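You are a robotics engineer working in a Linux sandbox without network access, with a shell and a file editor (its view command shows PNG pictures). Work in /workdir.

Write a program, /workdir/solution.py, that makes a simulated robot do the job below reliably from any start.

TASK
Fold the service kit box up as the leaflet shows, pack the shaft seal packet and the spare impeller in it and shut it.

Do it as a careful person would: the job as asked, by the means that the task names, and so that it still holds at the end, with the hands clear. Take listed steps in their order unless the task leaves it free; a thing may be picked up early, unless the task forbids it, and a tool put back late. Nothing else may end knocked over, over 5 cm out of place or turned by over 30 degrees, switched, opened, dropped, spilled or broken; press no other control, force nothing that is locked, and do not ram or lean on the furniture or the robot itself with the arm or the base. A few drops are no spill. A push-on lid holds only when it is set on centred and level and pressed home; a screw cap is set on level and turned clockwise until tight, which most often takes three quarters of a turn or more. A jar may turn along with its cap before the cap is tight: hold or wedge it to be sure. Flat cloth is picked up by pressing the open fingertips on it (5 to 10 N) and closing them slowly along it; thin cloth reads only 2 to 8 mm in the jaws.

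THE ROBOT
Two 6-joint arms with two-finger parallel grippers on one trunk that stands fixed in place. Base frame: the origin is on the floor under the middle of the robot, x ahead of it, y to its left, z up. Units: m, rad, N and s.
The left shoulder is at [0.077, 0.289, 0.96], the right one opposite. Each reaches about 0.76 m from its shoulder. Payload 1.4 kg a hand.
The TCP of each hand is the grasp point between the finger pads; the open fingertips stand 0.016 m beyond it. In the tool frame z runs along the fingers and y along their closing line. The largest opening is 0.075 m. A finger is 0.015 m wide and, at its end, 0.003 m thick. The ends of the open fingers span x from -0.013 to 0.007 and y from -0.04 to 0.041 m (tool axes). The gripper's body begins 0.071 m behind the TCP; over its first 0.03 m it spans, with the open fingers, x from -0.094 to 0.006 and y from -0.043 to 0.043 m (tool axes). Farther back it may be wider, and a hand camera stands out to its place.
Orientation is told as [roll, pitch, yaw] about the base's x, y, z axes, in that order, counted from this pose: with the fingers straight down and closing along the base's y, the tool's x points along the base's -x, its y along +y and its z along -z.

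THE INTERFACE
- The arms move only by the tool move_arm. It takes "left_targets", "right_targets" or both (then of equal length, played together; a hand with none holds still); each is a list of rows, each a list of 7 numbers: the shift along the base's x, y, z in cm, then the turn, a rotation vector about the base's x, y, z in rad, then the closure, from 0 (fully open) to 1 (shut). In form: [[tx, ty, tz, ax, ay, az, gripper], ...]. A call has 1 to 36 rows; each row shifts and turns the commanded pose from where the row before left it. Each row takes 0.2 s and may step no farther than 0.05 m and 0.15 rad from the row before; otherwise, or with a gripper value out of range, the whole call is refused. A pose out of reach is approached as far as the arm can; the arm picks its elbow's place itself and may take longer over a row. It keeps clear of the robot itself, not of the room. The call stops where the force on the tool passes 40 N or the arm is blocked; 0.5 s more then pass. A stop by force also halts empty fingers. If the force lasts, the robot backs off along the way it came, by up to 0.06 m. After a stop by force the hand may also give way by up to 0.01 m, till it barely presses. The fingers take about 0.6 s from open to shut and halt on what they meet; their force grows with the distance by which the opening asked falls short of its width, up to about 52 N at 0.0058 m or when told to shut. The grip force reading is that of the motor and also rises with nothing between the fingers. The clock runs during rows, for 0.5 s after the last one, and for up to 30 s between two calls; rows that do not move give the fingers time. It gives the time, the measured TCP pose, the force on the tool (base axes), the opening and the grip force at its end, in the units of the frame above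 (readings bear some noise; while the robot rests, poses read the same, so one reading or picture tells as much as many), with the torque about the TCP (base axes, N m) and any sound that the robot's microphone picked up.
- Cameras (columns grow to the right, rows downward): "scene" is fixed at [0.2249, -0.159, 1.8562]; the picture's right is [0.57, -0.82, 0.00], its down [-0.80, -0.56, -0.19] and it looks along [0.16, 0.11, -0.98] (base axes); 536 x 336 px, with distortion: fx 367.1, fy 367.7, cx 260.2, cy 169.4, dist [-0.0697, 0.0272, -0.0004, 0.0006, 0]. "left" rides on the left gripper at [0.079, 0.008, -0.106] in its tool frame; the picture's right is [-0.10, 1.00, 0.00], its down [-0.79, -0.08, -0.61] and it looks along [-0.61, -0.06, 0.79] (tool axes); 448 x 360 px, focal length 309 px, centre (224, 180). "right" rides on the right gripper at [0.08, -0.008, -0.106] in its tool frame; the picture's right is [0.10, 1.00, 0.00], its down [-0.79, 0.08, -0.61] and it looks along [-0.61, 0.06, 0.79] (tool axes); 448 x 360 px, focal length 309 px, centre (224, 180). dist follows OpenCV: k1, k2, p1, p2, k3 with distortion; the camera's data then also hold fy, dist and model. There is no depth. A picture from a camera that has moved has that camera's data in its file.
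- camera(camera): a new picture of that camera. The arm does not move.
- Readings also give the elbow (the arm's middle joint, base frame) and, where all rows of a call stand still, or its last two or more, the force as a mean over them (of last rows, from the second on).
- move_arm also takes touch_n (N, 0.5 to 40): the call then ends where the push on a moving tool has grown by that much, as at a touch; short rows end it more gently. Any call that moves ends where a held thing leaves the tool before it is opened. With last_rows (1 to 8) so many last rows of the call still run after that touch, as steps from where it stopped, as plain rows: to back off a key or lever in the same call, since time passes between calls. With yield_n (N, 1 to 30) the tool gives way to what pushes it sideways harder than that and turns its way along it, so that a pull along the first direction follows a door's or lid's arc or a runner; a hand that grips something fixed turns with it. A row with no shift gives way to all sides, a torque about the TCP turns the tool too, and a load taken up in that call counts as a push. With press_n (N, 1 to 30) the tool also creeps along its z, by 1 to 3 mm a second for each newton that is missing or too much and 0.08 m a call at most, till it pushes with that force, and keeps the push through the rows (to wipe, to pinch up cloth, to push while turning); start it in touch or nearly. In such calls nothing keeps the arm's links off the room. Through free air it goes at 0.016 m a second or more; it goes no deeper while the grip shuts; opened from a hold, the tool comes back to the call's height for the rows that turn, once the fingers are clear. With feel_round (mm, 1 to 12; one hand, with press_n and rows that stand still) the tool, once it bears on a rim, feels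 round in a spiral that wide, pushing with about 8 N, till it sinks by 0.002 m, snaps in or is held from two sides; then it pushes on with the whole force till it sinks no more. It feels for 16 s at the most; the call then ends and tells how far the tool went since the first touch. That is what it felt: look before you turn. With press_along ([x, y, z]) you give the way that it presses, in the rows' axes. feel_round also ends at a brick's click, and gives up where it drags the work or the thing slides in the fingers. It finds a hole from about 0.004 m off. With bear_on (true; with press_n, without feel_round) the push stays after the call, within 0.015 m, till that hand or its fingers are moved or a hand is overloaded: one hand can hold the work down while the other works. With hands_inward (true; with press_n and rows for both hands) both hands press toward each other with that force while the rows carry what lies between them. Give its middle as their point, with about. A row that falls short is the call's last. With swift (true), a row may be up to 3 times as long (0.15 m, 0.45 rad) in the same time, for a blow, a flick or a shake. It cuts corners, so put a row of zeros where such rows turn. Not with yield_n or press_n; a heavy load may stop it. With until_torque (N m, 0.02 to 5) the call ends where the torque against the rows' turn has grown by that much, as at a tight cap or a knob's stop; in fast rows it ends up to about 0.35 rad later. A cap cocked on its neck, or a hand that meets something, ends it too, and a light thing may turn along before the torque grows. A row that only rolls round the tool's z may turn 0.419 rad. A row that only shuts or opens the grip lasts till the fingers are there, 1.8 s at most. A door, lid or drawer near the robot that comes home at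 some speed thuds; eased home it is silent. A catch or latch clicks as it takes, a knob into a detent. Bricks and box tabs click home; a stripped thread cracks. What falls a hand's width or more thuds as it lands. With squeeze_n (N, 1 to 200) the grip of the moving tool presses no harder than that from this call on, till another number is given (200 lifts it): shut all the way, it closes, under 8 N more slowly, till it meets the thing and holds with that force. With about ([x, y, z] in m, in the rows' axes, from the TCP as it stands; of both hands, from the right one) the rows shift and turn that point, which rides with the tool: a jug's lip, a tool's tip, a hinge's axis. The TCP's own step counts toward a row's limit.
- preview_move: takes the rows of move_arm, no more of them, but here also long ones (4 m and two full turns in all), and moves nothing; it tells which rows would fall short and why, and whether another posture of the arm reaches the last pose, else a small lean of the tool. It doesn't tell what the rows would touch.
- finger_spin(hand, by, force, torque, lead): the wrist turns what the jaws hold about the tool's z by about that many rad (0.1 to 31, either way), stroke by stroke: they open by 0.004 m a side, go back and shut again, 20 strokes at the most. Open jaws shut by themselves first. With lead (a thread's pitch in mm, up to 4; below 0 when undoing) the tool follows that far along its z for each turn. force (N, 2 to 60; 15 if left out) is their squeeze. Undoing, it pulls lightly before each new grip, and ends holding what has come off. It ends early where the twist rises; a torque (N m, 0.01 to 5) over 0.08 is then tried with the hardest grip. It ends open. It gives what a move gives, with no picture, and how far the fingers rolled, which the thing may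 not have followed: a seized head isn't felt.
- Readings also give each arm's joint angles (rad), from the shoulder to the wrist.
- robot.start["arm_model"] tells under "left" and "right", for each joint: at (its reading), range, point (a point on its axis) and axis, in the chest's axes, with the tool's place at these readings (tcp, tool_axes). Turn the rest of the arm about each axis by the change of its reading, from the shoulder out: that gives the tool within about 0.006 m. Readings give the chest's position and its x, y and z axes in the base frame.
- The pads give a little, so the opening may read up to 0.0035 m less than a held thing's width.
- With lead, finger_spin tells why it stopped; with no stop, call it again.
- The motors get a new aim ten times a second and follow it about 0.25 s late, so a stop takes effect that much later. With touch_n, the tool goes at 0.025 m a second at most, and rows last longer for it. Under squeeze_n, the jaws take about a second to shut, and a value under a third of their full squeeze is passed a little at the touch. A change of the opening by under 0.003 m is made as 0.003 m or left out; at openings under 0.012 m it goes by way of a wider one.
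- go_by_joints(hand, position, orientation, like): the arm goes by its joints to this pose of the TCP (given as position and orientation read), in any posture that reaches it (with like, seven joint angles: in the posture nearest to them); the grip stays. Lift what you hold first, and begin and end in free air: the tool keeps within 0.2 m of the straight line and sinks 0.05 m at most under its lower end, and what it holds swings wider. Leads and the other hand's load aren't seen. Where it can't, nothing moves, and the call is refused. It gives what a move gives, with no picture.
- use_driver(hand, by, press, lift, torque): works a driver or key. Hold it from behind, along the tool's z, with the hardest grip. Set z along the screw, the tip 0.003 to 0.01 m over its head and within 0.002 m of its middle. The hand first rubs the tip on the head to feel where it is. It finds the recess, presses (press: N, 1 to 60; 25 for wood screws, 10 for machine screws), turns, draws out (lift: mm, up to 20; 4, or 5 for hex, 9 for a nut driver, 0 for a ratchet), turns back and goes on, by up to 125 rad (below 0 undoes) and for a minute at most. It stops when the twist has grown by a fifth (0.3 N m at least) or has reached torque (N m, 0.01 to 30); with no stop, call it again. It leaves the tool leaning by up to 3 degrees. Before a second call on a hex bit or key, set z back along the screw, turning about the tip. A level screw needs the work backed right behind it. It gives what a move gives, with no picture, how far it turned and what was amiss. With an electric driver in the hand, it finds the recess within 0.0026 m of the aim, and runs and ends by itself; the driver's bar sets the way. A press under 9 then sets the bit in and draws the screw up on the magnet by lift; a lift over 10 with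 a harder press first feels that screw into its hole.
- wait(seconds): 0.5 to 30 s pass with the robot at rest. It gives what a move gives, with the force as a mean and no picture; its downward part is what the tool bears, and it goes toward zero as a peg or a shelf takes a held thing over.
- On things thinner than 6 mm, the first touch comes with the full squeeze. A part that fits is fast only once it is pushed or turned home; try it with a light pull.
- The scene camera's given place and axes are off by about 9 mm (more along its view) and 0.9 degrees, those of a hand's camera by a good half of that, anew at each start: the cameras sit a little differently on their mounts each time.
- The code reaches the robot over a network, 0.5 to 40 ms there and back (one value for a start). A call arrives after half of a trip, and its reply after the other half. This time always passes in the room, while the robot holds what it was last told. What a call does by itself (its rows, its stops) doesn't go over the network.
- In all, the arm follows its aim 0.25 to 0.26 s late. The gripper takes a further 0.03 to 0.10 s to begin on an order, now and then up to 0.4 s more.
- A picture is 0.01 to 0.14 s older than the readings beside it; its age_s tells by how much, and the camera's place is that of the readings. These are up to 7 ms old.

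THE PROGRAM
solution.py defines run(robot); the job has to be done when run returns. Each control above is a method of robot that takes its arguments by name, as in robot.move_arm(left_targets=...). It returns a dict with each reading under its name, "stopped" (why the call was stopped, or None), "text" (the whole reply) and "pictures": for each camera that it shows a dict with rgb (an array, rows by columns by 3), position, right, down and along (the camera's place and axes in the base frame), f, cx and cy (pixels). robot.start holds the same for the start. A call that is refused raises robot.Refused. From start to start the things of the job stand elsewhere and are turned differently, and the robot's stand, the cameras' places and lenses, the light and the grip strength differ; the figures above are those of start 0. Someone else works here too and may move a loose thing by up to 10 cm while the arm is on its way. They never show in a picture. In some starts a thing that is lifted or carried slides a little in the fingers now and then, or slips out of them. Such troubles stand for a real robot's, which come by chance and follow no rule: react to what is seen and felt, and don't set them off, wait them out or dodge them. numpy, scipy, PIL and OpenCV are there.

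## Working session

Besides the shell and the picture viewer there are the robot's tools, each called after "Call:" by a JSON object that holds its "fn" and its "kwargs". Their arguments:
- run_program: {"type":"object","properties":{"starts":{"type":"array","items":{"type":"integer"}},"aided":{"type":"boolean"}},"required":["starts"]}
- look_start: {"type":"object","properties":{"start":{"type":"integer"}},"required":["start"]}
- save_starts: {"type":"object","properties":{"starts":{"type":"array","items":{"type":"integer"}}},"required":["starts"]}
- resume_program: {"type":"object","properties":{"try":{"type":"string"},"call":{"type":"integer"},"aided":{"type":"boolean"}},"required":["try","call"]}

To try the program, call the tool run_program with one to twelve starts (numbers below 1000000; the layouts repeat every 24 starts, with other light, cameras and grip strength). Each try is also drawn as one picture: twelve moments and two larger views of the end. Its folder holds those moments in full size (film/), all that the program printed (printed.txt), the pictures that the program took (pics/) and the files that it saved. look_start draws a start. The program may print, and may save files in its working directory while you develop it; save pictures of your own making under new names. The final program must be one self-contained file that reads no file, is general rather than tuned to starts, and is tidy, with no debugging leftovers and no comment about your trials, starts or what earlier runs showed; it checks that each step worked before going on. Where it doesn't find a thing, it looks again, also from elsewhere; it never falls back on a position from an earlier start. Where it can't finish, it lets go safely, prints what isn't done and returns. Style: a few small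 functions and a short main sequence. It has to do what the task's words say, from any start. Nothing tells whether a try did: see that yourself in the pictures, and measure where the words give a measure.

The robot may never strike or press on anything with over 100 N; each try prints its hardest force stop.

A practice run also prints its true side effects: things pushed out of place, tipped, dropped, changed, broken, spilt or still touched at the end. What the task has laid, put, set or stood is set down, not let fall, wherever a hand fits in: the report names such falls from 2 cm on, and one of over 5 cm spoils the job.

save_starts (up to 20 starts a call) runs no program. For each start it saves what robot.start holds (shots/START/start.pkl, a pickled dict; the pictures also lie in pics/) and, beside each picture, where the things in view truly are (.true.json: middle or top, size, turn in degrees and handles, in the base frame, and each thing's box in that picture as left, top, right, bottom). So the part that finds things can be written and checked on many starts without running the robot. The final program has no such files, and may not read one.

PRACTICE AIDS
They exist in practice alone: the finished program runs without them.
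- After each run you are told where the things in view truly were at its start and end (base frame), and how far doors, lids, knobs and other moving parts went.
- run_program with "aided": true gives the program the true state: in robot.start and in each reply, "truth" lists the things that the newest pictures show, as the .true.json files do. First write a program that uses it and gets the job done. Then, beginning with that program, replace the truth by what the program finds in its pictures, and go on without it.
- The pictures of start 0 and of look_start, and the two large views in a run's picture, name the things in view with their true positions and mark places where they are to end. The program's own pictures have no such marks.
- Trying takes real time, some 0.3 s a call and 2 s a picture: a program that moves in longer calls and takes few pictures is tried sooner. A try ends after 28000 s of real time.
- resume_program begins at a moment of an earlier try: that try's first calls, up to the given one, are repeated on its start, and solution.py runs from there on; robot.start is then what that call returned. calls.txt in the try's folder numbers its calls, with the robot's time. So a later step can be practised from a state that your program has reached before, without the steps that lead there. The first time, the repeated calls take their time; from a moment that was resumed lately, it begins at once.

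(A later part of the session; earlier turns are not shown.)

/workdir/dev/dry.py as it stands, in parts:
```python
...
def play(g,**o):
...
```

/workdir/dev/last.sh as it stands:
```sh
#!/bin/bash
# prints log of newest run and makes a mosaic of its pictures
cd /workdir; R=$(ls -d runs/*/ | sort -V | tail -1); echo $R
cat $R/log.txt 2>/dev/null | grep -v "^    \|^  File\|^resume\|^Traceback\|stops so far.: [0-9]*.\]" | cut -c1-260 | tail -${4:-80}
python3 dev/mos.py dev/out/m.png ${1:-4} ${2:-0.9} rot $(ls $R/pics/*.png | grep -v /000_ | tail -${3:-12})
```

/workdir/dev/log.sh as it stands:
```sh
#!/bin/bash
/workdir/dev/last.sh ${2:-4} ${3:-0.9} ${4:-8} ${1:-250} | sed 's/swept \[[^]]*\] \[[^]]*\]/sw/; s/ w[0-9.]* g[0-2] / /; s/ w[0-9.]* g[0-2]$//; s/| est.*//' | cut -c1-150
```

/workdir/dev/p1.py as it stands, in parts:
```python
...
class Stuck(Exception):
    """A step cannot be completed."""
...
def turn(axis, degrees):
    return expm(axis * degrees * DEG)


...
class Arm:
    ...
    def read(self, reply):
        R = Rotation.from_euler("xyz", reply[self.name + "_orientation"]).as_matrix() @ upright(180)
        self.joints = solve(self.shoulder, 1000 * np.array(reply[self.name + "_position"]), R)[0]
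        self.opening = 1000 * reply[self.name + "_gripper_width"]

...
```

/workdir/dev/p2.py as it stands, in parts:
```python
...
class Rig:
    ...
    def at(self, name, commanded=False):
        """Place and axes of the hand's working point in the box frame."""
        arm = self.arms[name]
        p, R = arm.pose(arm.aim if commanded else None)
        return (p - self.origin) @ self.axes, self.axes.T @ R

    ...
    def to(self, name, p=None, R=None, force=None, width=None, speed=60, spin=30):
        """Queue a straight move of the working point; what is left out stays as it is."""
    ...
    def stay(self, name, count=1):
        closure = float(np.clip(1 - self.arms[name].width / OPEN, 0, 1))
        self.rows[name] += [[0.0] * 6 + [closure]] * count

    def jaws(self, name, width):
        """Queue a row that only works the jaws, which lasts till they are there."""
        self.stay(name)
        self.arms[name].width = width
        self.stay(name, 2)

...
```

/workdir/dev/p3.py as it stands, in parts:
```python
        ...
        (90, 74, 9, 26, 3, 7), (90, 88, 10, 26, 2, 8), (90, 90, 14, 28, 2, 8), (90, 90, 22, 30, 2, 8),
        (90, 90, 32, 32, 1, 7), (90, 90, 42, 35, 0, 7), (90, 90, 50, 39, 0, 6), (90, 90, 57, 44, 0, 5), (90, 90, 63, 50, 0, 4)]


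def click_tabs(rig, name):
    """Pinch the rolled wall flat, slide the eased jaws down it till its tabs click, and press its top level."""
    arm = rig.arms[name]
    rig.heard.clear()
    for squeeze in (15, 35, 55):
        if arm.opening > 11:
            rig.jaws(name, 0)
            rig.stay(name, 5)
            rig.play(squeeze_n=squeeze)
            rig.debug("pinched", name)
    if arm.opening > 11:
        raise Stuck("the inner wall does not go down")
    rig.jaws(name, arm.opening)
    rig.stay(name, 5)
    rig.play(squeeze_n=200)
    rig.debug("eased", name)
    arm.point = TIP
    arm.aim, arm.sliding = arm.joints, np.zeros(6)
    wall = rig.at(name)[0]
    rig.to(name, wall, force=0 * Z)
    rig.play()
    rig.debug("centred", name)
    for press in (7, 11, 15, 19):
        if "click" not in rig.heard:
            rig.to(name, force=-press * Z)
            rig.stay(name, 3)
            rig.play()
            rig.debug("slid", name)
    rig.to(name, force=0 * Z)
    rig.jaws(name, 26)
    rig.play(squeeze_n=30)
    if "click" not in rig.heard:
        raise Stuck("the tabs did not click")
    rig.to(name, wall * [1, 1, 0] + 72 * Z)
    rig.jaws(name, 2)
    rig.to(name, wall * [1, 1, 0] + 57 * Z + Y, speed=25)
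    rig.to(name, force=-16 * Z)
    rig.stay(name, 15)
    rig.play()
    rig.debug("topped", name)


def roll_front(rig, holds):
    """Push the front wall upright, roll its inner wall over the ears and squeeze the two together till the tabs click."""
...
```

```bash
cd /workdir; dev/log.sh 60
```

```text
runs/088_start21/
right [ 1.3  0.8 25.3] (0, 0, -6, 20) hold [ 0. 55.  6.] [-0.  -5.  -8.7] [ 0.   8.7 -5. ]
198 hold 0.97 l:-5,60,2 P0,-0,-19 box[390 -34 741] 20 t0 fe-=88 s-=89 in=1 tp=1 fr=48 be-=-32 be+=-35 s+=89 fe+=87
look 0.89
222 held r:-2,-44,7 P1,-2,-1 fe-=90 in=53 tp=98 fr=90 s+=90 fe+=90
224 pinched r:-2,-47,7 P0,-2,-1 w26.7 g13 in=64 tp=96 fr=89
226 pinched r:-2,-54,7 P-0,-0,-3 w8.6 g39 in=111 tp=69 fr=90
228 eased r:-2,-54,6 P0,-0,-2 w8.8 g21
229 centred r:-2,-72,7 P-0,-0,-0 w8.8 g21
231 slid r:-1,-72,5 P-0,0,-7 w8.8 g21
233 slid r:-1,-72,5 P0,0,-11 w8.8 g21
235 slid r:-1,-72,4 P0,0,-15 w8.8 g20 in=109 tp=71
237 slid r:-1,-73,3 P0,0,-18 w8.8 g21 in=107 tp=73
p1.Stuck: the tabs did not click

238 failed l:-4,59,2 P0,0,-19 r:-2,-72,7 P-0,-0,-0 w25.9 g0 box[391 -34 741] 20 t0 fe-=90 s-=90 in=103 tp=76 fr=90 be-=-32 be+=-35 s+=90 fe+=90 
```

```bash
cd /workdir; cat > /tmp/edit.py <<'E'
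s=open('/workdir/dev/p3.py').read()
s=s.replace("rig.jaws(name, arm.opening)\n","rig.jaws(name, arm.opening + 1.5)\n")
s=s.replace("(90, 90, 57, 44, 0, 5), (90, 90, 63, 50, 0, 4)]","(90, 90, 57, 43, 0, 5), (90, 90, 62, 46, 0, 4)]")
s=s.replace('''    if "click" not in rig.heard:
        raise Stuck("the tabs did not click")
''','')
s=s.replace('''    rig.debug("topped", name)
''','''    rig.debug("topped", name)
    if "click" not in rig.heard:
        raise Stuck("the tabs did not click")
''')
open('/workdir/dev/p3.py','w').write(s)
E
python3 /tmp/edit.py
```

```text
(no output)
```

Call:
{"fn": "resume_program", "kwargs": {"try": "078_start21", "call": 195, "aided": true}}

```text
start 21: the program ran to its end; ended at 460 s after 45 calls; force stops 0; side effects: kit box is still touched; kit box roll is still touched; picture: runs/089_start21/film.png
truly, at the start (base frame, m): service kit box middle [0.501, 0.055, 0.741], turned 19.0 degrees; shaft seal packet middle [0.767, -0.179, 0.749], turned -83.0 degrees; service kit box inside top [0.5, 0.056, 0.743], turned 19.0 degrees; spare impeller middle [0.632, -0.221, 0.748], turned -42.0 degrees; service kit box lid flap middle [0.407, 0.334, 0.741], turned to 0.0 degrees (shut 90.0, open 0.0); service kit box left front ear middle [0.426, -0.079, 0.741], turned to -0.0 degrees (shut 90.0, open 0.0); service kit box lid middle [0.436, 0.245, 0.741], turned to 0.0 degrees (shut 90.0, open 0.0); service kit box left side middle [0.393, 0.018, 0.741], turned to -0.0 degrees (shut 90.0, open 0.0); service kit box left lid wing middle [0.339, 0.216, 0.741], turned to 0.0 degrees (shut 90.0, open 0.0); service kit box right lid wing middle [0.532, 0.281, 0.741], turned to 0.0 degrees (shut 90.0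, open 0.0); service kit box inner wall middle [0.552, -0.1, 0.741], turned to -0.0 degrees (shut 90.0, open 0.0); service kit box wall top middle [0.543, -0.072, 0.741], turned to -0.0 degrees (shut 90.0, open 0.0); service kit box front wall middle [0.534, -0.043, 0.741], turned to -0.0 degrees (shut 90.0, open 0.0); service kit box left back ear middle [0.361, 0.116, 0.741], turned to 0.0 degrees (shut 90.0, open 0.0); service kit box back wall middle [0.468, 0.152, 0.741], turned to -0.0 degrees (shut 90.0, open 0.0); service kit box right back ear middle [0.575, 0.188, 0.741], turned to 0.0 degrees (shut 90.0, open 0.0)
truly, at the end (base frame, m): service kit box middle [0.391, -0.034, 0.741], turned 20.0 degrees; shaft seal packet middle [0.767, -0.179, 0.749], turned -83.0 degrees; service kit box inside top [0.39, -0.032, 0.743], turned 20.0 degrees; spare impeller middle [0.632, -0.221, 0.748], turned -42.0 degrees; service kit box wall top middle [0.415, -0.103, 0.796], turned to 69.6 degrees (shut 90.0, open 0.0); service kit box back wall middle [0.356, 0.063, 0.742], turned to 0.2 degrees (shut 90.0, open 0.0); service kit box inner wall middle [0.414, -0.1, 0.771], turned to 108.9 degrees (shut 90.0, open 0.0); service kit box front wall middle [0.416, -0.106, 0.768], turned to 89.8 degrees (shut 90.0, open 0.0); service kit box right front ear middle [0.469, -0.084, 0.768], turned to 89.6 degrees (shut 90.0, open 0.0); service kit box left front ear middle [0.361, -0.122, 0.768], turned to 89.6 degrees (shut 90.0, open 0.0); service kit box left back ear middle [0.262, 0.024, 0.768], turned to -31.9 degrees (shut 90.0, open 0.0); service kit box left side middle [0.309, -0.063, 0.768], turned to 90.0 degrees (shut 90.0, open 0.0); service kit box right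 side middle [0.472, -0.005, 0.768], turned to 90.1 degrees (shut 90.0, open 0.0); service kit box right back ear middle [0.455, 0.092, 0.768], turned to -35.2 degrees (shut 90.0, open 0.0); service kit box lid middle [0.323, 0.156, 0.742], turned to -0.2 degrees (shut 90.0, open 0.0); service kit box left lid wing middle [0.226, 0.125, 0.742], turned to 0.3 degrees (shut 90.0, open 0.0)
truly, parts that move: service kit box lid flap turns from 90 (shut) to 0 (open) degrees: 0 at the start, 0 to 0.3 on the way, 0.3 at the end; service kit box left front ear turns from 90 (shut) to 0 (open) degrees: -0 at the start, -0 to 90.1 on the way, 89.6 at the end; service kit box lid turns from 90 (shut) to 0 (open) degrees: 0 at the start, -0.2 to 0 on the way, -0.2 at the end; service kit box left side turns from 90 (shut) to 0 (open) degrees: -0 at the start, -0 to 90.1 on the way, 90 at the end; service kit box left lid wing turns from 90 (shut) to 0 (open) degrees: 0 at the start, 0 to 0.3 on the way, 0.3 at the end; service kit box right lid wing turns from 90 (shut) to 0 (open) degrees: 0 at the start, 0 to 0.5 on the way, 0.5 at the end; service kit box inner wall turns from 90 (shut) to 0 (open) degrees: -0 at the start, -0 to 110.5 on the way, 108.9 at the end; service kit box wall top turns from 90 (shut) to 0 (open) degrees: -0 at the start, -0 to 98.4 on the way, 69.6 at the end
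```

```bash
cd /workdir; dev/log.sh 60
```

```text
runs/089_start21/
right [ 1.3  0.8 26.3] (0, 0, -6, 20) hold [ 0. 55.  6.] [-0.  -5.  -8.7] [ 0.   8.7 -5. ]
198 hold 0.97 l:-4,61,2 P0,-0,-19 box[390 -34 741] 20 t0 fe-=88 s-=89 in=1 tp=1 fr=48 be-=-32 be+=-35 s+=89 fe+=87
look 0.89
222 held r:-2,-46,12 P0,-2,-2 fe-=90 in=53 tp=98 fr=90 s+=90 fe+=90
224 pinched r:-2,-48,10 P0,-2,-2 w25.9 g13 in=62 tp=96
226 pinched r:-2,-55,11 P-0,-1,-3 w8.6 g39 in=110 tp=70
228 eased r:-1,-55,9 P-0,-1,-2 w10.7 g4 in=109
229 centred r:-1,-72,10 P0,-0,-0 w10.7 g4
231 slid r:-0,-72,8 P0,-0,-7 w10.7 g4
233 slid r:0,-72,2 P0,0,-9 w10.7 g4
235 slid r:0,-72,1 P0,0,-13 w10.7 g4
237 slid r:0,-72,1 P0,0,-16 w10.7 g4
240 topped r:2,-72,55 P-0,0,-17
p1.Stuck: the tabs did not click

240 failed l:-4,60,2 P0,0,-19 r:2,-72,55 P-0,0,-17 w1.4 g0 box[391 -34 741] 20 t0 fe-=90 s-=90 in=109 tp=70 fr=90 be-=-32 be+=-35 s+=90 fe+=90 
```

```bash
cd /workdir; cat > /tmp/edit.py <<'E'
s=open('/workdir/dev/p3.py').read()
a=s.index("def click_tabs"); b=s.index("    rig.to(name, force=0 * Z)\n    rig.jaws(name, 26)")
s=s[:a]+'''def pinch_flat(rig, name, squeezes):
    """Pinch the rolled wall till its inner wall lies on the ears, no harder than that takes."""
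    for squeeze in squeezes:
        rig.jaws(name, 0)
        rig.stay(name, 5)
        rig.play(squeeze_n=squeeze)
        rig.debug("pinched", name)
        if rig.arms[name].opening < 9.7:
            return
    raise Stuck("the inner wall does not go down")


def click_tabs(rig, name):
    """Pinch the rolled wall flat, slide the jaws down it till its tabs click, and press its top level."""
    arm = rig.arms[name]
    rig.heard.clear()
    pinch_flat(rig, name, (15, 35, 45, 55))
    arm.point, arm.aim = TIP, arm.joints
    wall = rig.at(name)[0] * [1, 1, 0]
    rig.to(name, force=0 * Z)
    for _ in range(4):
        if "click" not in rig.heard:
            rig.jaws(name, 13)
            rig.to(name, wall + 19 * Z, force=0 * Z)
            rig.play()
            rig.debug("eased", name)
            pinch_flat(rig, name, (5, 9, 14, 20, 35, 55))
            for press in (10, 15, 19):
                if "click" not in rig.heard:
                    rig.to(name, force=-press * Z)
                    rig.stay(name, 4)
                    rig.play()
                    rig.debug("slid", name)
'''+s[b:]
s=s.replace("wall * [1, 1, 0] + 72 * Z","wall + 72 * Z").replace("wall * [1, 1, 0] + 57 * Z + Y","wall + 57 * Z + Y")
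open('/workdir/dev/p3.py','w').write(s)
E
python3 /tmp/edit.py;python3 dev/dry.py 078_start21_front roll
```

```text
right [ 1.3  0.8 26.3] (0, 0, -6, 20) hold [ 0. 55.  6.] [-0.  -5.  -8.7] [ 0.   8.7 -5. ]
look 1
== roll 0.6
```

Call:
{"fn": "resume_program", "kwargs": {"try": "078_start21", "call": 195, "aided": true}}

```text
start 21: the program ran to its end; ended at 454 s after 46 calls; force stops 1, the hardest at 40 N; side effects: kit box is still touched; picture: runs/090_start21/film.png
truly, at the start (base frame, m): service kit box middle [0.501, 0.055, 0.741], turned 19.0 degrees; shaft seal packet middle [0.767, -0.179, 0.749], turned -83.0 degrees; service kit box inside top [0.5, 0.056, 0.743], turned 19.0 degrees; spare impeller middle [0.632, -0.221, 0.748], turned -42.0 degrees; service kit box lid flap middle [0.407, 0.334, 0.741], turned to 0.0 degrees (shut 90.0, open 0.0); service kit box left front ear middle [0.426, -0.079, 0.741], turned to -0.0 degrees (shut 90.0, open 0.0); service kit box lid middle [0.436, 0.245, 0.741], turned to 0.0 degrees (shut 90.0, open 0.0); service kit box left side middle [0.393, 0.018, 0.741], turned to -0.0 degrees (shut 90.0, open 0.0); service kit box left lid wing middle [0.339, 0.216, 0.741], turned to 0.0 degrees (shut 90.0, open 0.0); service kit box right lid wing middle [0.532, 0.281, 0.741], turned to 0.0 degrees (shut 90.0, open 0.0); service kit box inner wall middle [0.552, -0.1, 0.741], turned to -0.0 degrees (shut 90.0, open 0.0); service kit box wall top middle [0.543, -0.072, 0.741], turned to -0.0 degrees (shut 90.0, open 0.0); service kit box front wall middle [0.534, -0.043, 0.741], turned to -0.0 degrees (shut 90.0, open 0.0); service kit box left back ear middle [0.361, 0.116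, 0.741], turned to 0.0 degrees (shut 90.0, open 0.0); service kit box back wall middle [0.468, 0.152, 0.741], turned to -0.0 degrees (shut 90.0, open 0.0); service kit box right back ear middle [0.575, 0.188, 0.741], turned to 0.0 degrees (shut 90.0, open 0.0)
truly, at the end (base frame, m): service kit box middle [0.391, -0.034, 0.741], turned 20.0 degrees; shaft seal packet middle [0.767, -0.179, 0.749], turned -83.0 degrees; service kit box inside top [0.39, -0.032, 0.743], turned 20.0 degrees; spare impeller middle [0.632, -0.221, 0.748], turned -42.0 degrees; service kit box front wall middle [0.416, -0.106, 0.768], turned to 89.7 degrees (shut 90.0, open 0.0); service kit box inner wall middle [0.414, -0.1, 0.77], turned to 103.3 degrees (shut 90.0, open 0.0); service kit box wall top middle [0.415, -0.103, 0.795], turned to 75.7 degrees (shut 90.0, open 0.0); service kit box back wall middle [0.356, 0.063, 0.742], turned to 0.1 degrees (shut 90.0, open 0.0); service kit box right front ear middle [0.469, -0.084, 0.768], turned to 89.6 degrees (shut 90.0, open 0.0); service kit box left front ear middle [0.362, -0.122, 0.768], turned to 89.6 degrees (shut 90.0, open 0.0); service kit box left back ear middle [0.262, 0.024, 0.768], turned to -31.9 degrees (shut 90.0, open 0.0); service kit box left side middle [0.309, -0.063, 0.768], turned to 90.0 degrees (shut 90.0, open 0.0); service kit box right side middle [0.472, -0.005, 0.768], turned to 90.1 degrees (shut 90.0, open 0.0); service kit box right back ear middle [0.455, 0.092, 0.768], turned to -35.2 degrees (shut 90.0, open 0.0); service kit box lid middle [0.323, 0.156, 0.742], turned to -0.2 degrees (shut 90.0, open 0.0); service kit box left lid wing middle [0.226, 0.124, 0.742], turned to 0.3 degrees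 (shut 90.0, open 0.0)
truly, parts that move: service kit box lid flap turns from 90 (shut) to 0 (open) degrees: 0 at the start, 0 to 0.3 on the way, 0.3 at the end; service kit box left front ear turns from 90 (shut) to 0 (open) degrees: -0 at the start, -0 to 90.1 on the way, 89.6 at the end; service kit box lid turns from 90 (shut) to 0 (open) degrees: 0 at the start, -0.2 to 0 on the way, -0.2 at the end; service kit box left side turns from 90 (shut) to 0 (open) degrees: -0 at the start, -0 to 90.1 on the way, 90 at the end; service kit box left lid wing turns from 90 (shut) to 0 (open) degrees: 0 at the start, 0 to 0.3 on the way, 0.3 at the end; service kit box right lid wing turns from 90 (shut) to 0 (open) degrees: 0 at the start, 0 to 0.5 on the way, 0.5 at the end; service kit box inner wall turns from 90 (shut) to 0 (open) degrees: -0 at the start, -0 to 110.6 on the way, 103.3 at the end; service kit box wall top turns from 90 (shut) to 0 (open) degrees: -0 at the start, -0 to 98.4 on the way, 75.7 at the end
```

```bash
cd /workdir; dev/log.sh 60
```

```text
runs/090_start21/
right [ 1.3  0.8 26.3] (0, 0, -6, 20) hold [ 0. 55.  6.] [-0.  -5.  -8.7] [ 0.   8.7 -5. ]
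198 hold 0.99 l:-5,60,2 P0,1,-18 box[390 -34 741] 20 t0 fe-=88 s-=89 in=1 tp=1 fr=48 be-=-32 be+=-35 s+=89 fe+=87
look 0.83
222 held r:-1,-47,13 P0,-2,-2 fe-=90 in=52 tp=98 fr=90 s+=90 fe+=90
224 pinched r:-2,-48,11 P0,-2,-1 w26.1 g13 in=62 tp=97
226 pinched r:-2,-55,11 P-0,-1,-3 w9.1 g19 in=111 tp=70
228 eased r:-3,-73,13 P0,-0,3 in=109
230 pinched r:-3,-72,16 P0,-0,1 w10.3 g6
232 pinched r:-3,-72,16 P0,-0,1 w10.1 g6
234 pinched r:-3,-72,16 P0,-0,1 w8.8 g25
236 slid r:-2,-73,12 P0,0,-7 w8.8 g25 tp=71
238 slid r:-2,-73,12 P0,0,-12 w8.8 g25
240 slid r:-1,-73,11 P0,0,-16 w8.8 g25
   ! 241 ['stopped in row 2 (right hand): the force on the tool passed its limit at 40 N (the readings are from after the stop); the commanded pose is
p1.Stuck: a move was cut short: stopped in row 2 (right hand): the force on the tool passed its limit at 40 N (the readings are from after the stop); 

241 failed l:-2,54,5 P0,0,-20 r:3,-72,4 P-0,0,-1 w12.7 g0 box[391 -34 741] 20 t0 fe-=90 s-=90 in=103 tp=76 fr=90 be-=-32 be+=-35 s+=90 fe+=90 
```

```bash
cd /workdir; cat > /tmp/edit.py <<'E'
s=open('/workdir/dev/p3.py').read()
a=s.index("def pinch_flat"); b=s.index("    rig.to(name, force=0 * Z)\n    rig.jaws(name, 26)")
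s=s[:a]+'''def click_tabs(rig, name):
    """Pinch the rolled wall flat, wring the eased jaws down it till its tabs click, and press its top level."""
    arm = rig.arms[name]
    rig.heard.clear()
    for squeeze in (15, 35, 45, 55):
        if arm.opening > 10:
            rig.jaws(name, 0)
            rig.stay(name, 5)
            rig.play(squeeze_n=squeeze)
            rig.debug("pinched", name)
    if arm.opening > 10:
        raise Stuck("the inner wall does not go down")
    arm.point, arm.aim, flat = TIP, arm.joints, arm.opening
    wall, axes = rig.at(name)[0] * [1, 1, 0], rig.at(name)[1]
    for ease in (0.7, 0.2, 1.1, -0.5):
        if "click" not in rig.heard:
            rig.to(name, force=0 * Z)
            rig.jaws(name, 13)
            rig.to(name, wall + 16 * Z, axes, force=2 * Z)
            rig.jaws(name, flat + ease)
            rig.stay(name, 4)
            rig.play(squeeze_n=200)
            rig.debug("eased", name)
            rig.to(name, force=-14 * Z)
            for twist in (7, -7, 7, 0):
                rig.to(name, R=turn(Y, twist) @ axes)
            rig.play()
            rig.debug("slid", name)
'''+s[b:]
open('/workdir/dev/p3.py','w').write(s)
E
python3 /tmp/edit.py;python3 dev/dry.py 078_start21_front roll
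```

```text
right [ 1.3  0.8 26.3] (0, 0, -6, 20) hold [ 0. 55.  6.] [-0.  -5.  -8.7] [ 0.   8.7 -5. ]
look 1
== roll 0.7
```

Call:
{"fn": "resume_program", "kwargs": {"try": "078_start21", "call": 195, "aided": true}}

```text
start 21: the program ran to its end; ended at 445 s after 34 calls; force stops 0; side effects: kit box is still touched; kit box front is still touched; kit box inner is still touched; kit box right side is still touched; picture: runs/091_start21/film.png
truly, at the start (base frame, m): service kit box middle [0.501, 0.055, 0.741], turned 19.0 degrees; shaft seal packet middle [0.767, -0.179, 0.749], turned -83.0 degrees; service kit box inside top [0.5, 0.056, 0.743], turned 19.0 degrees; spare impeller middle [0.632, -0.221, 0.748], turned -42.0 degrees; service kit box lid flap middle [0.407, 0.334, 0.741], turned to 0.0 degrees (shut 90.0, open 0.0); service kit box left front ear middle [0.426, -0.079, 0.741], turned to -0.0 degrees (shut 90.0, open 0.0); service kit box lid middle [0.436, 0.245, 0.741], turned to 0.0 degrees (shut 90.0, open 0.0); service kit box left side middle [0.393, 0.018, 0.741], turned to -0.0 degrees (shut 90.0, open 0.0); service kit box left lid wing middle [0.339, 0.216, 0.741], turned to 0.0 degrees (shut 90.0, open 0.0); service kit box right lid wing middle [0.532, 0.281, 0.741], turned to 0.0 degrees (shut 90.0, open 0.0); service kit box inner wall middle [0.552, -0.1, 0.741], turned to -0.0 degrees (shut 90.0, open 0.0); service kit box wall top middle [0.543, -0.072, 0.741], turned to -0.0 degrees (shut 90.0, open 0.0); service kit box front wall middle [0.534, -0.043, 0.741], turned to -0.0 degrees (shut 90.0, open 0.0); service kit box left back ear middle [0.361, 0.116, 0.741], turned to 0.0 degrees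 (shut 90.0, open 0.0); service kit box back wall middle [0.468, 0.152, 0.741], turned to -0.0 degrees (shut 90.0, open 0.0); service kit box right back ear middle [0.575, 0.188, 0.741], turned to 0.0 degrees (shut 90.0, open 0.0)
truly, at the end (base frame, m): service kit box middle [0.391, -0.034, 0.742], turned 20.0 degrees; shaft seal packet middle [0.767, -0.179, 0.749], turned -83.0 degrees; service kit box inside top [0.391, -0.033, 0.743], turned 20.0 degrees; spare impeller middle [0.632, -0.221, 0.748], turned -42.0 degrees; service kit box front wall middle [0.417, -0.106, 0.768], turned to 89.7 degrees (shut 90.0, open 0.0); service kit box inner wall middle [0.415, -0.1, 0.77], turned to 101.5 degrees (shut 90.0, open 0.0); service kit box wall top middle [0.416, -0.103, 0.795], turned to 78.8 degrees (shut 90.0, open 0.0); service kit box back wall middle [0.356, 0.063, 0.742], turned to 0.2 degrees (shut 90.0, open 0.0); service kit box left front ear middle [0.363, -0.123, 0.768], turned to 89.6 degrees (shut 90.0, open 0.0); service kit box right front ear middle [0.471, -0.083, 0.769], turned to 90.0 degrees (shut 90.0, open 0.0); service kit box left back ear middle [0.262, 0.023, 0.768], turned to -31.9 degrees (shut 90.0, open 0.0); service kit box left side middle [0.31, -0.064, 0.768], turned to 90.0 degrees (shut 90.0, open 0.0); service kit box right side middle [0.473, -0.004, 0.768], turned to 88.5 degrees (shut 90.0, open 0.0); service kit box right back ear middle [0.456, 0.093, 0.768], turned to -35.2 degrees (shut 90.0, open 0.0); service kit box lid middle [0.323, 0.155, 0.742], turned to -0.3 degrees (shut 90.0, open 0.0); service kit box left lid wing middle [0.225, 0.123, 0.742], turned to 0.3 degrees (shut 90.0, open 0.0)
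truly, parts that move: service kit box lid flap turns from 90 (shut) to 0 (open) degrees: 0 at the start, 0 to 0.3 on the way, 0.3 at the end; service kit box left front ear turns from 90 (shut) to 0 (open) degrees: -0 at the start, -0 to 90.1 on the way, 89.6 at the end; service kit box lid turns from 90 (shut) to 0 (open) degrees: 0 at the start, -0.3 to 0 on the way, -0.3 at the end; service kit box left side turns from 90 (shut) to 0 (open) degrees: -0 at the start, -0 to 90.1 on the way, 90 at the end; service kit box left lid wing turns from 90 (shut) to 0 (open) degrees: 0 at the start, 0 to 0.3 on the way, 0.3 at the end; service kit box right lid wing turns from 90 (shut) to 0 (open) degrees: 0 at the start, 0 to 0.5 on the way, 0.5 at the end; service kit box inner wall turns from 90 (shut) to 0 (open) degrees: -0 at the start, -0 to 109.6 on the way, 101.5 at the end; service kit box wall top turns from 90 (shut) to 0 (open) degrees: -0 at the start, -0 to 98.4 on the way, 78.8 at the end
```

```bash
cd /workdir; dev/log.sh 60
```

```text
runs/091_start21/
right [ 1.3  0.8 26.3] (0, 0, -6, 20) hold [ 0. 55.  6.] [-0.  -5.  -8.7] [ 0.   8.7 -5. ]
198 hold 0.91 l:-5,61,2 P0,0,-18 box[390 -34 741] 20 t0 fe-=88 s-=89 in=1 tp=1 fr=48 be-=-32 be+=-35 s+=89 fe+=87
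look 0.89
222 held r:-1,-46,14 P0,-2,-2 fe-=90 in=51 tp=98 fr=90 s+=90 fe+=90
224 pinched r:-2,-48,10 P0,-2,-2 w25.9 g10 in=63 tp=96
226 pinched r:-2,-55,11 P-0,-1,-3 w8.6 g38 in=110 tp=71
228 eased r:-6,-73,15 P0,-0,2 w10.3 g7 tp=69
   ! 229 ['stopped in row 9 (right hand): the held thing left the tool; the commanded pose is now the measured one']
p1.Stuck: a move was cut short: stopped in row 9 (right hand): the held thing left the tool; the commanded pose is now the measured one

229 failed l:-1,54,5 P0,0,-20 r:-2,-73,5 P-0,0,-1 w9.6 g3 box[391 -34 742] 20 t0 fe-=90 s-=90 in=102 tp=79 fr=90 be-=-32 be+=-35 s+=88 fe+=90 
```

```bash
cd /workdir; ls; ls dev dev/ck; wc -l dev/*.py solution.py; cat solution.py
```

```text
dev
pics
runs
shots
solution.py
start0
dev:
__pycache__
ba21.pkl
cal21.pkl
ck
ctl.py
dbg.py
devkit.py
dry.py
exp_over.py
fit21.pkl
fitguard.py
fitguard2.py
guardB.pkl
last.sh
lib.py
log.sh
mos.py
mosaic.py
out
p1.py
p1b.py
p2.py
p3.py
p3_071.py
p3_073.py
p3_old.py
p3_pinch.py
p3_pump.py
p3_two.py
plan.py
press21.pkl
probe_body.pkl
probe_pair.pkl
rect.py
scan.py
sol_055.py
sol_058.py
sol_base.py
t1.py
t10.py
t11.py
t2.py
t3.py
t4.py
t5.py
t6.py
t7.py
t8.py
t9.py
tab.py
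vis0.py

dev/ck:
030_start21_calib.key
030_start21_calib.pkl
055_start21_move1.key
055_start21_move1.pkl
061_start21_move2.key
061_start21_move2.pkl
075_start21_side1.key
075_start21_side1.pkl
075_start21_side2.key
075_start21_side2.pkl
076_start21_move3.key
076_start21_move3.pkl
078_start21_ear1.key
078_start21_ear1.pkl
078_start21_ear2.key
078_start21_ear2.pkl
078_start21_front.key
078_start21_front.pkl
    85 dev/ctl.py
    12 dev/dbg.py
    60 dev/devkit.py
    25 dev/dry.py
    98 dev/exp_over.py
    17 dev/fitguard.py
    32 dev/fitguard2.py
    92 dev/lib.py
    17 dev/mos.py
    12 dev/mosaic.py
   494 dev/p1.py
   119 dev/p1b.py
   151 dev/p2.py
   591 dev/p3.py
   485 dev/p3_071.py
   531 dev/p3_073.py
   237 dev/p3_old.py
   309 dev/p3_pinch.py
   236 dev/p3_pump.py
   280 dev/p3_two.py
    73 dev/plan.py
    25 dev/rect.py
    18 dev/scan.py
    22 dev/sol_055.py
    24 dev/sol_058.py
    39 dev/sol_base.py
    19 dev/t1.py
    17 dev/t10.py
    18 dev/t11.py
    12 dev/t2.py
    21 dev/t3.py
    16 dev/t4.py
    36 dev/t5.py
    12 dev/t6.py
    19 dev/t7.py
    39 dev/t8.py
    15 dev/t9.py
    18 dev/tab.py
    51 dev/vis0.py
    34 solution.py
  4411 total
import sys; sys.path.insert(0,'/workdir/dev')
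from p3 import *
from devkit import *
def dbg(g,tag,h=''):
    if tag.startswith(SNAP): g.picture(h)
    if not tag.startswith(QUIET): show(g,tag,h[:1])
QUIET=("bear","swept")
SNAP=("pinched","eased","slid","topped")
Rig.debug=dbg
def truebox(g):
    c,yaw=g.robot.box(); g.belief.x[:2]=c[:2]; g.belief.x[3]=yaw; g.use_box_frame()
def trueang(g):
    g.picture('scene')
    for n in NAMES[1:]:
        if n in g.robot.T and abs(g.robot.ang(n)-g.belief.angle(n))>1.5: g.belief.expect(n,g.robot.ang(n),2)
    g.belief.loosen(2,0.5)
def calib(g):
    truebox(g); withdraw(g,*HANDS)
    for h in HANDS: calibrate(g,h); withdraw(g,h)
def move1(g):
    for k in range(2): slide_box(g,(420,70),45,pins(g,BASE_PLACES))
def side1(g): fold_flap(g,'side-',pins(g,BASE_PLACES,{'side-':152}),152); trueang(g)
def side2(g): fold_flap(g,'side+',pins(g,BASE_PLACES,{'side+':152}),152); trueang(g)
def move2(g): drag_blank(g,(425,30),62)
def move3(g): slide_box(g,(390,-45),18,grips(g)); trueang(g)
def ear(g,m,n): fold_ear(g,m,n,pins(g,np.r_[BASE_PLACES[::2],LID_PLACES[::2]],{('front' if n<0 else 'back')+' ear'+'+-'[m<0]:141})); trueang(g)
def ear1(g): ear(g,1,-1)
def ear2(g): ear(g,-1,-1)
def ear3(g): fold_ear(g,1,1,grips(g)); trueang(g)
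def ear4(g): ear(g,-1,1)
def front(g): fold_flap(g,'front',pins(g,FRONT_HOLDS),92); trueang(g)
def roll(g): roll_front(g,pins(g,FRONT_HOLDS)); trueang(g)
def move4(g): slide_box(g,(405,90),36,grips(g))
def run(robot): staged(robot,Rig,[calib,move1,move2,side1,side2,move3,ear1,ear2,front,roll,ear3,ear4])
```

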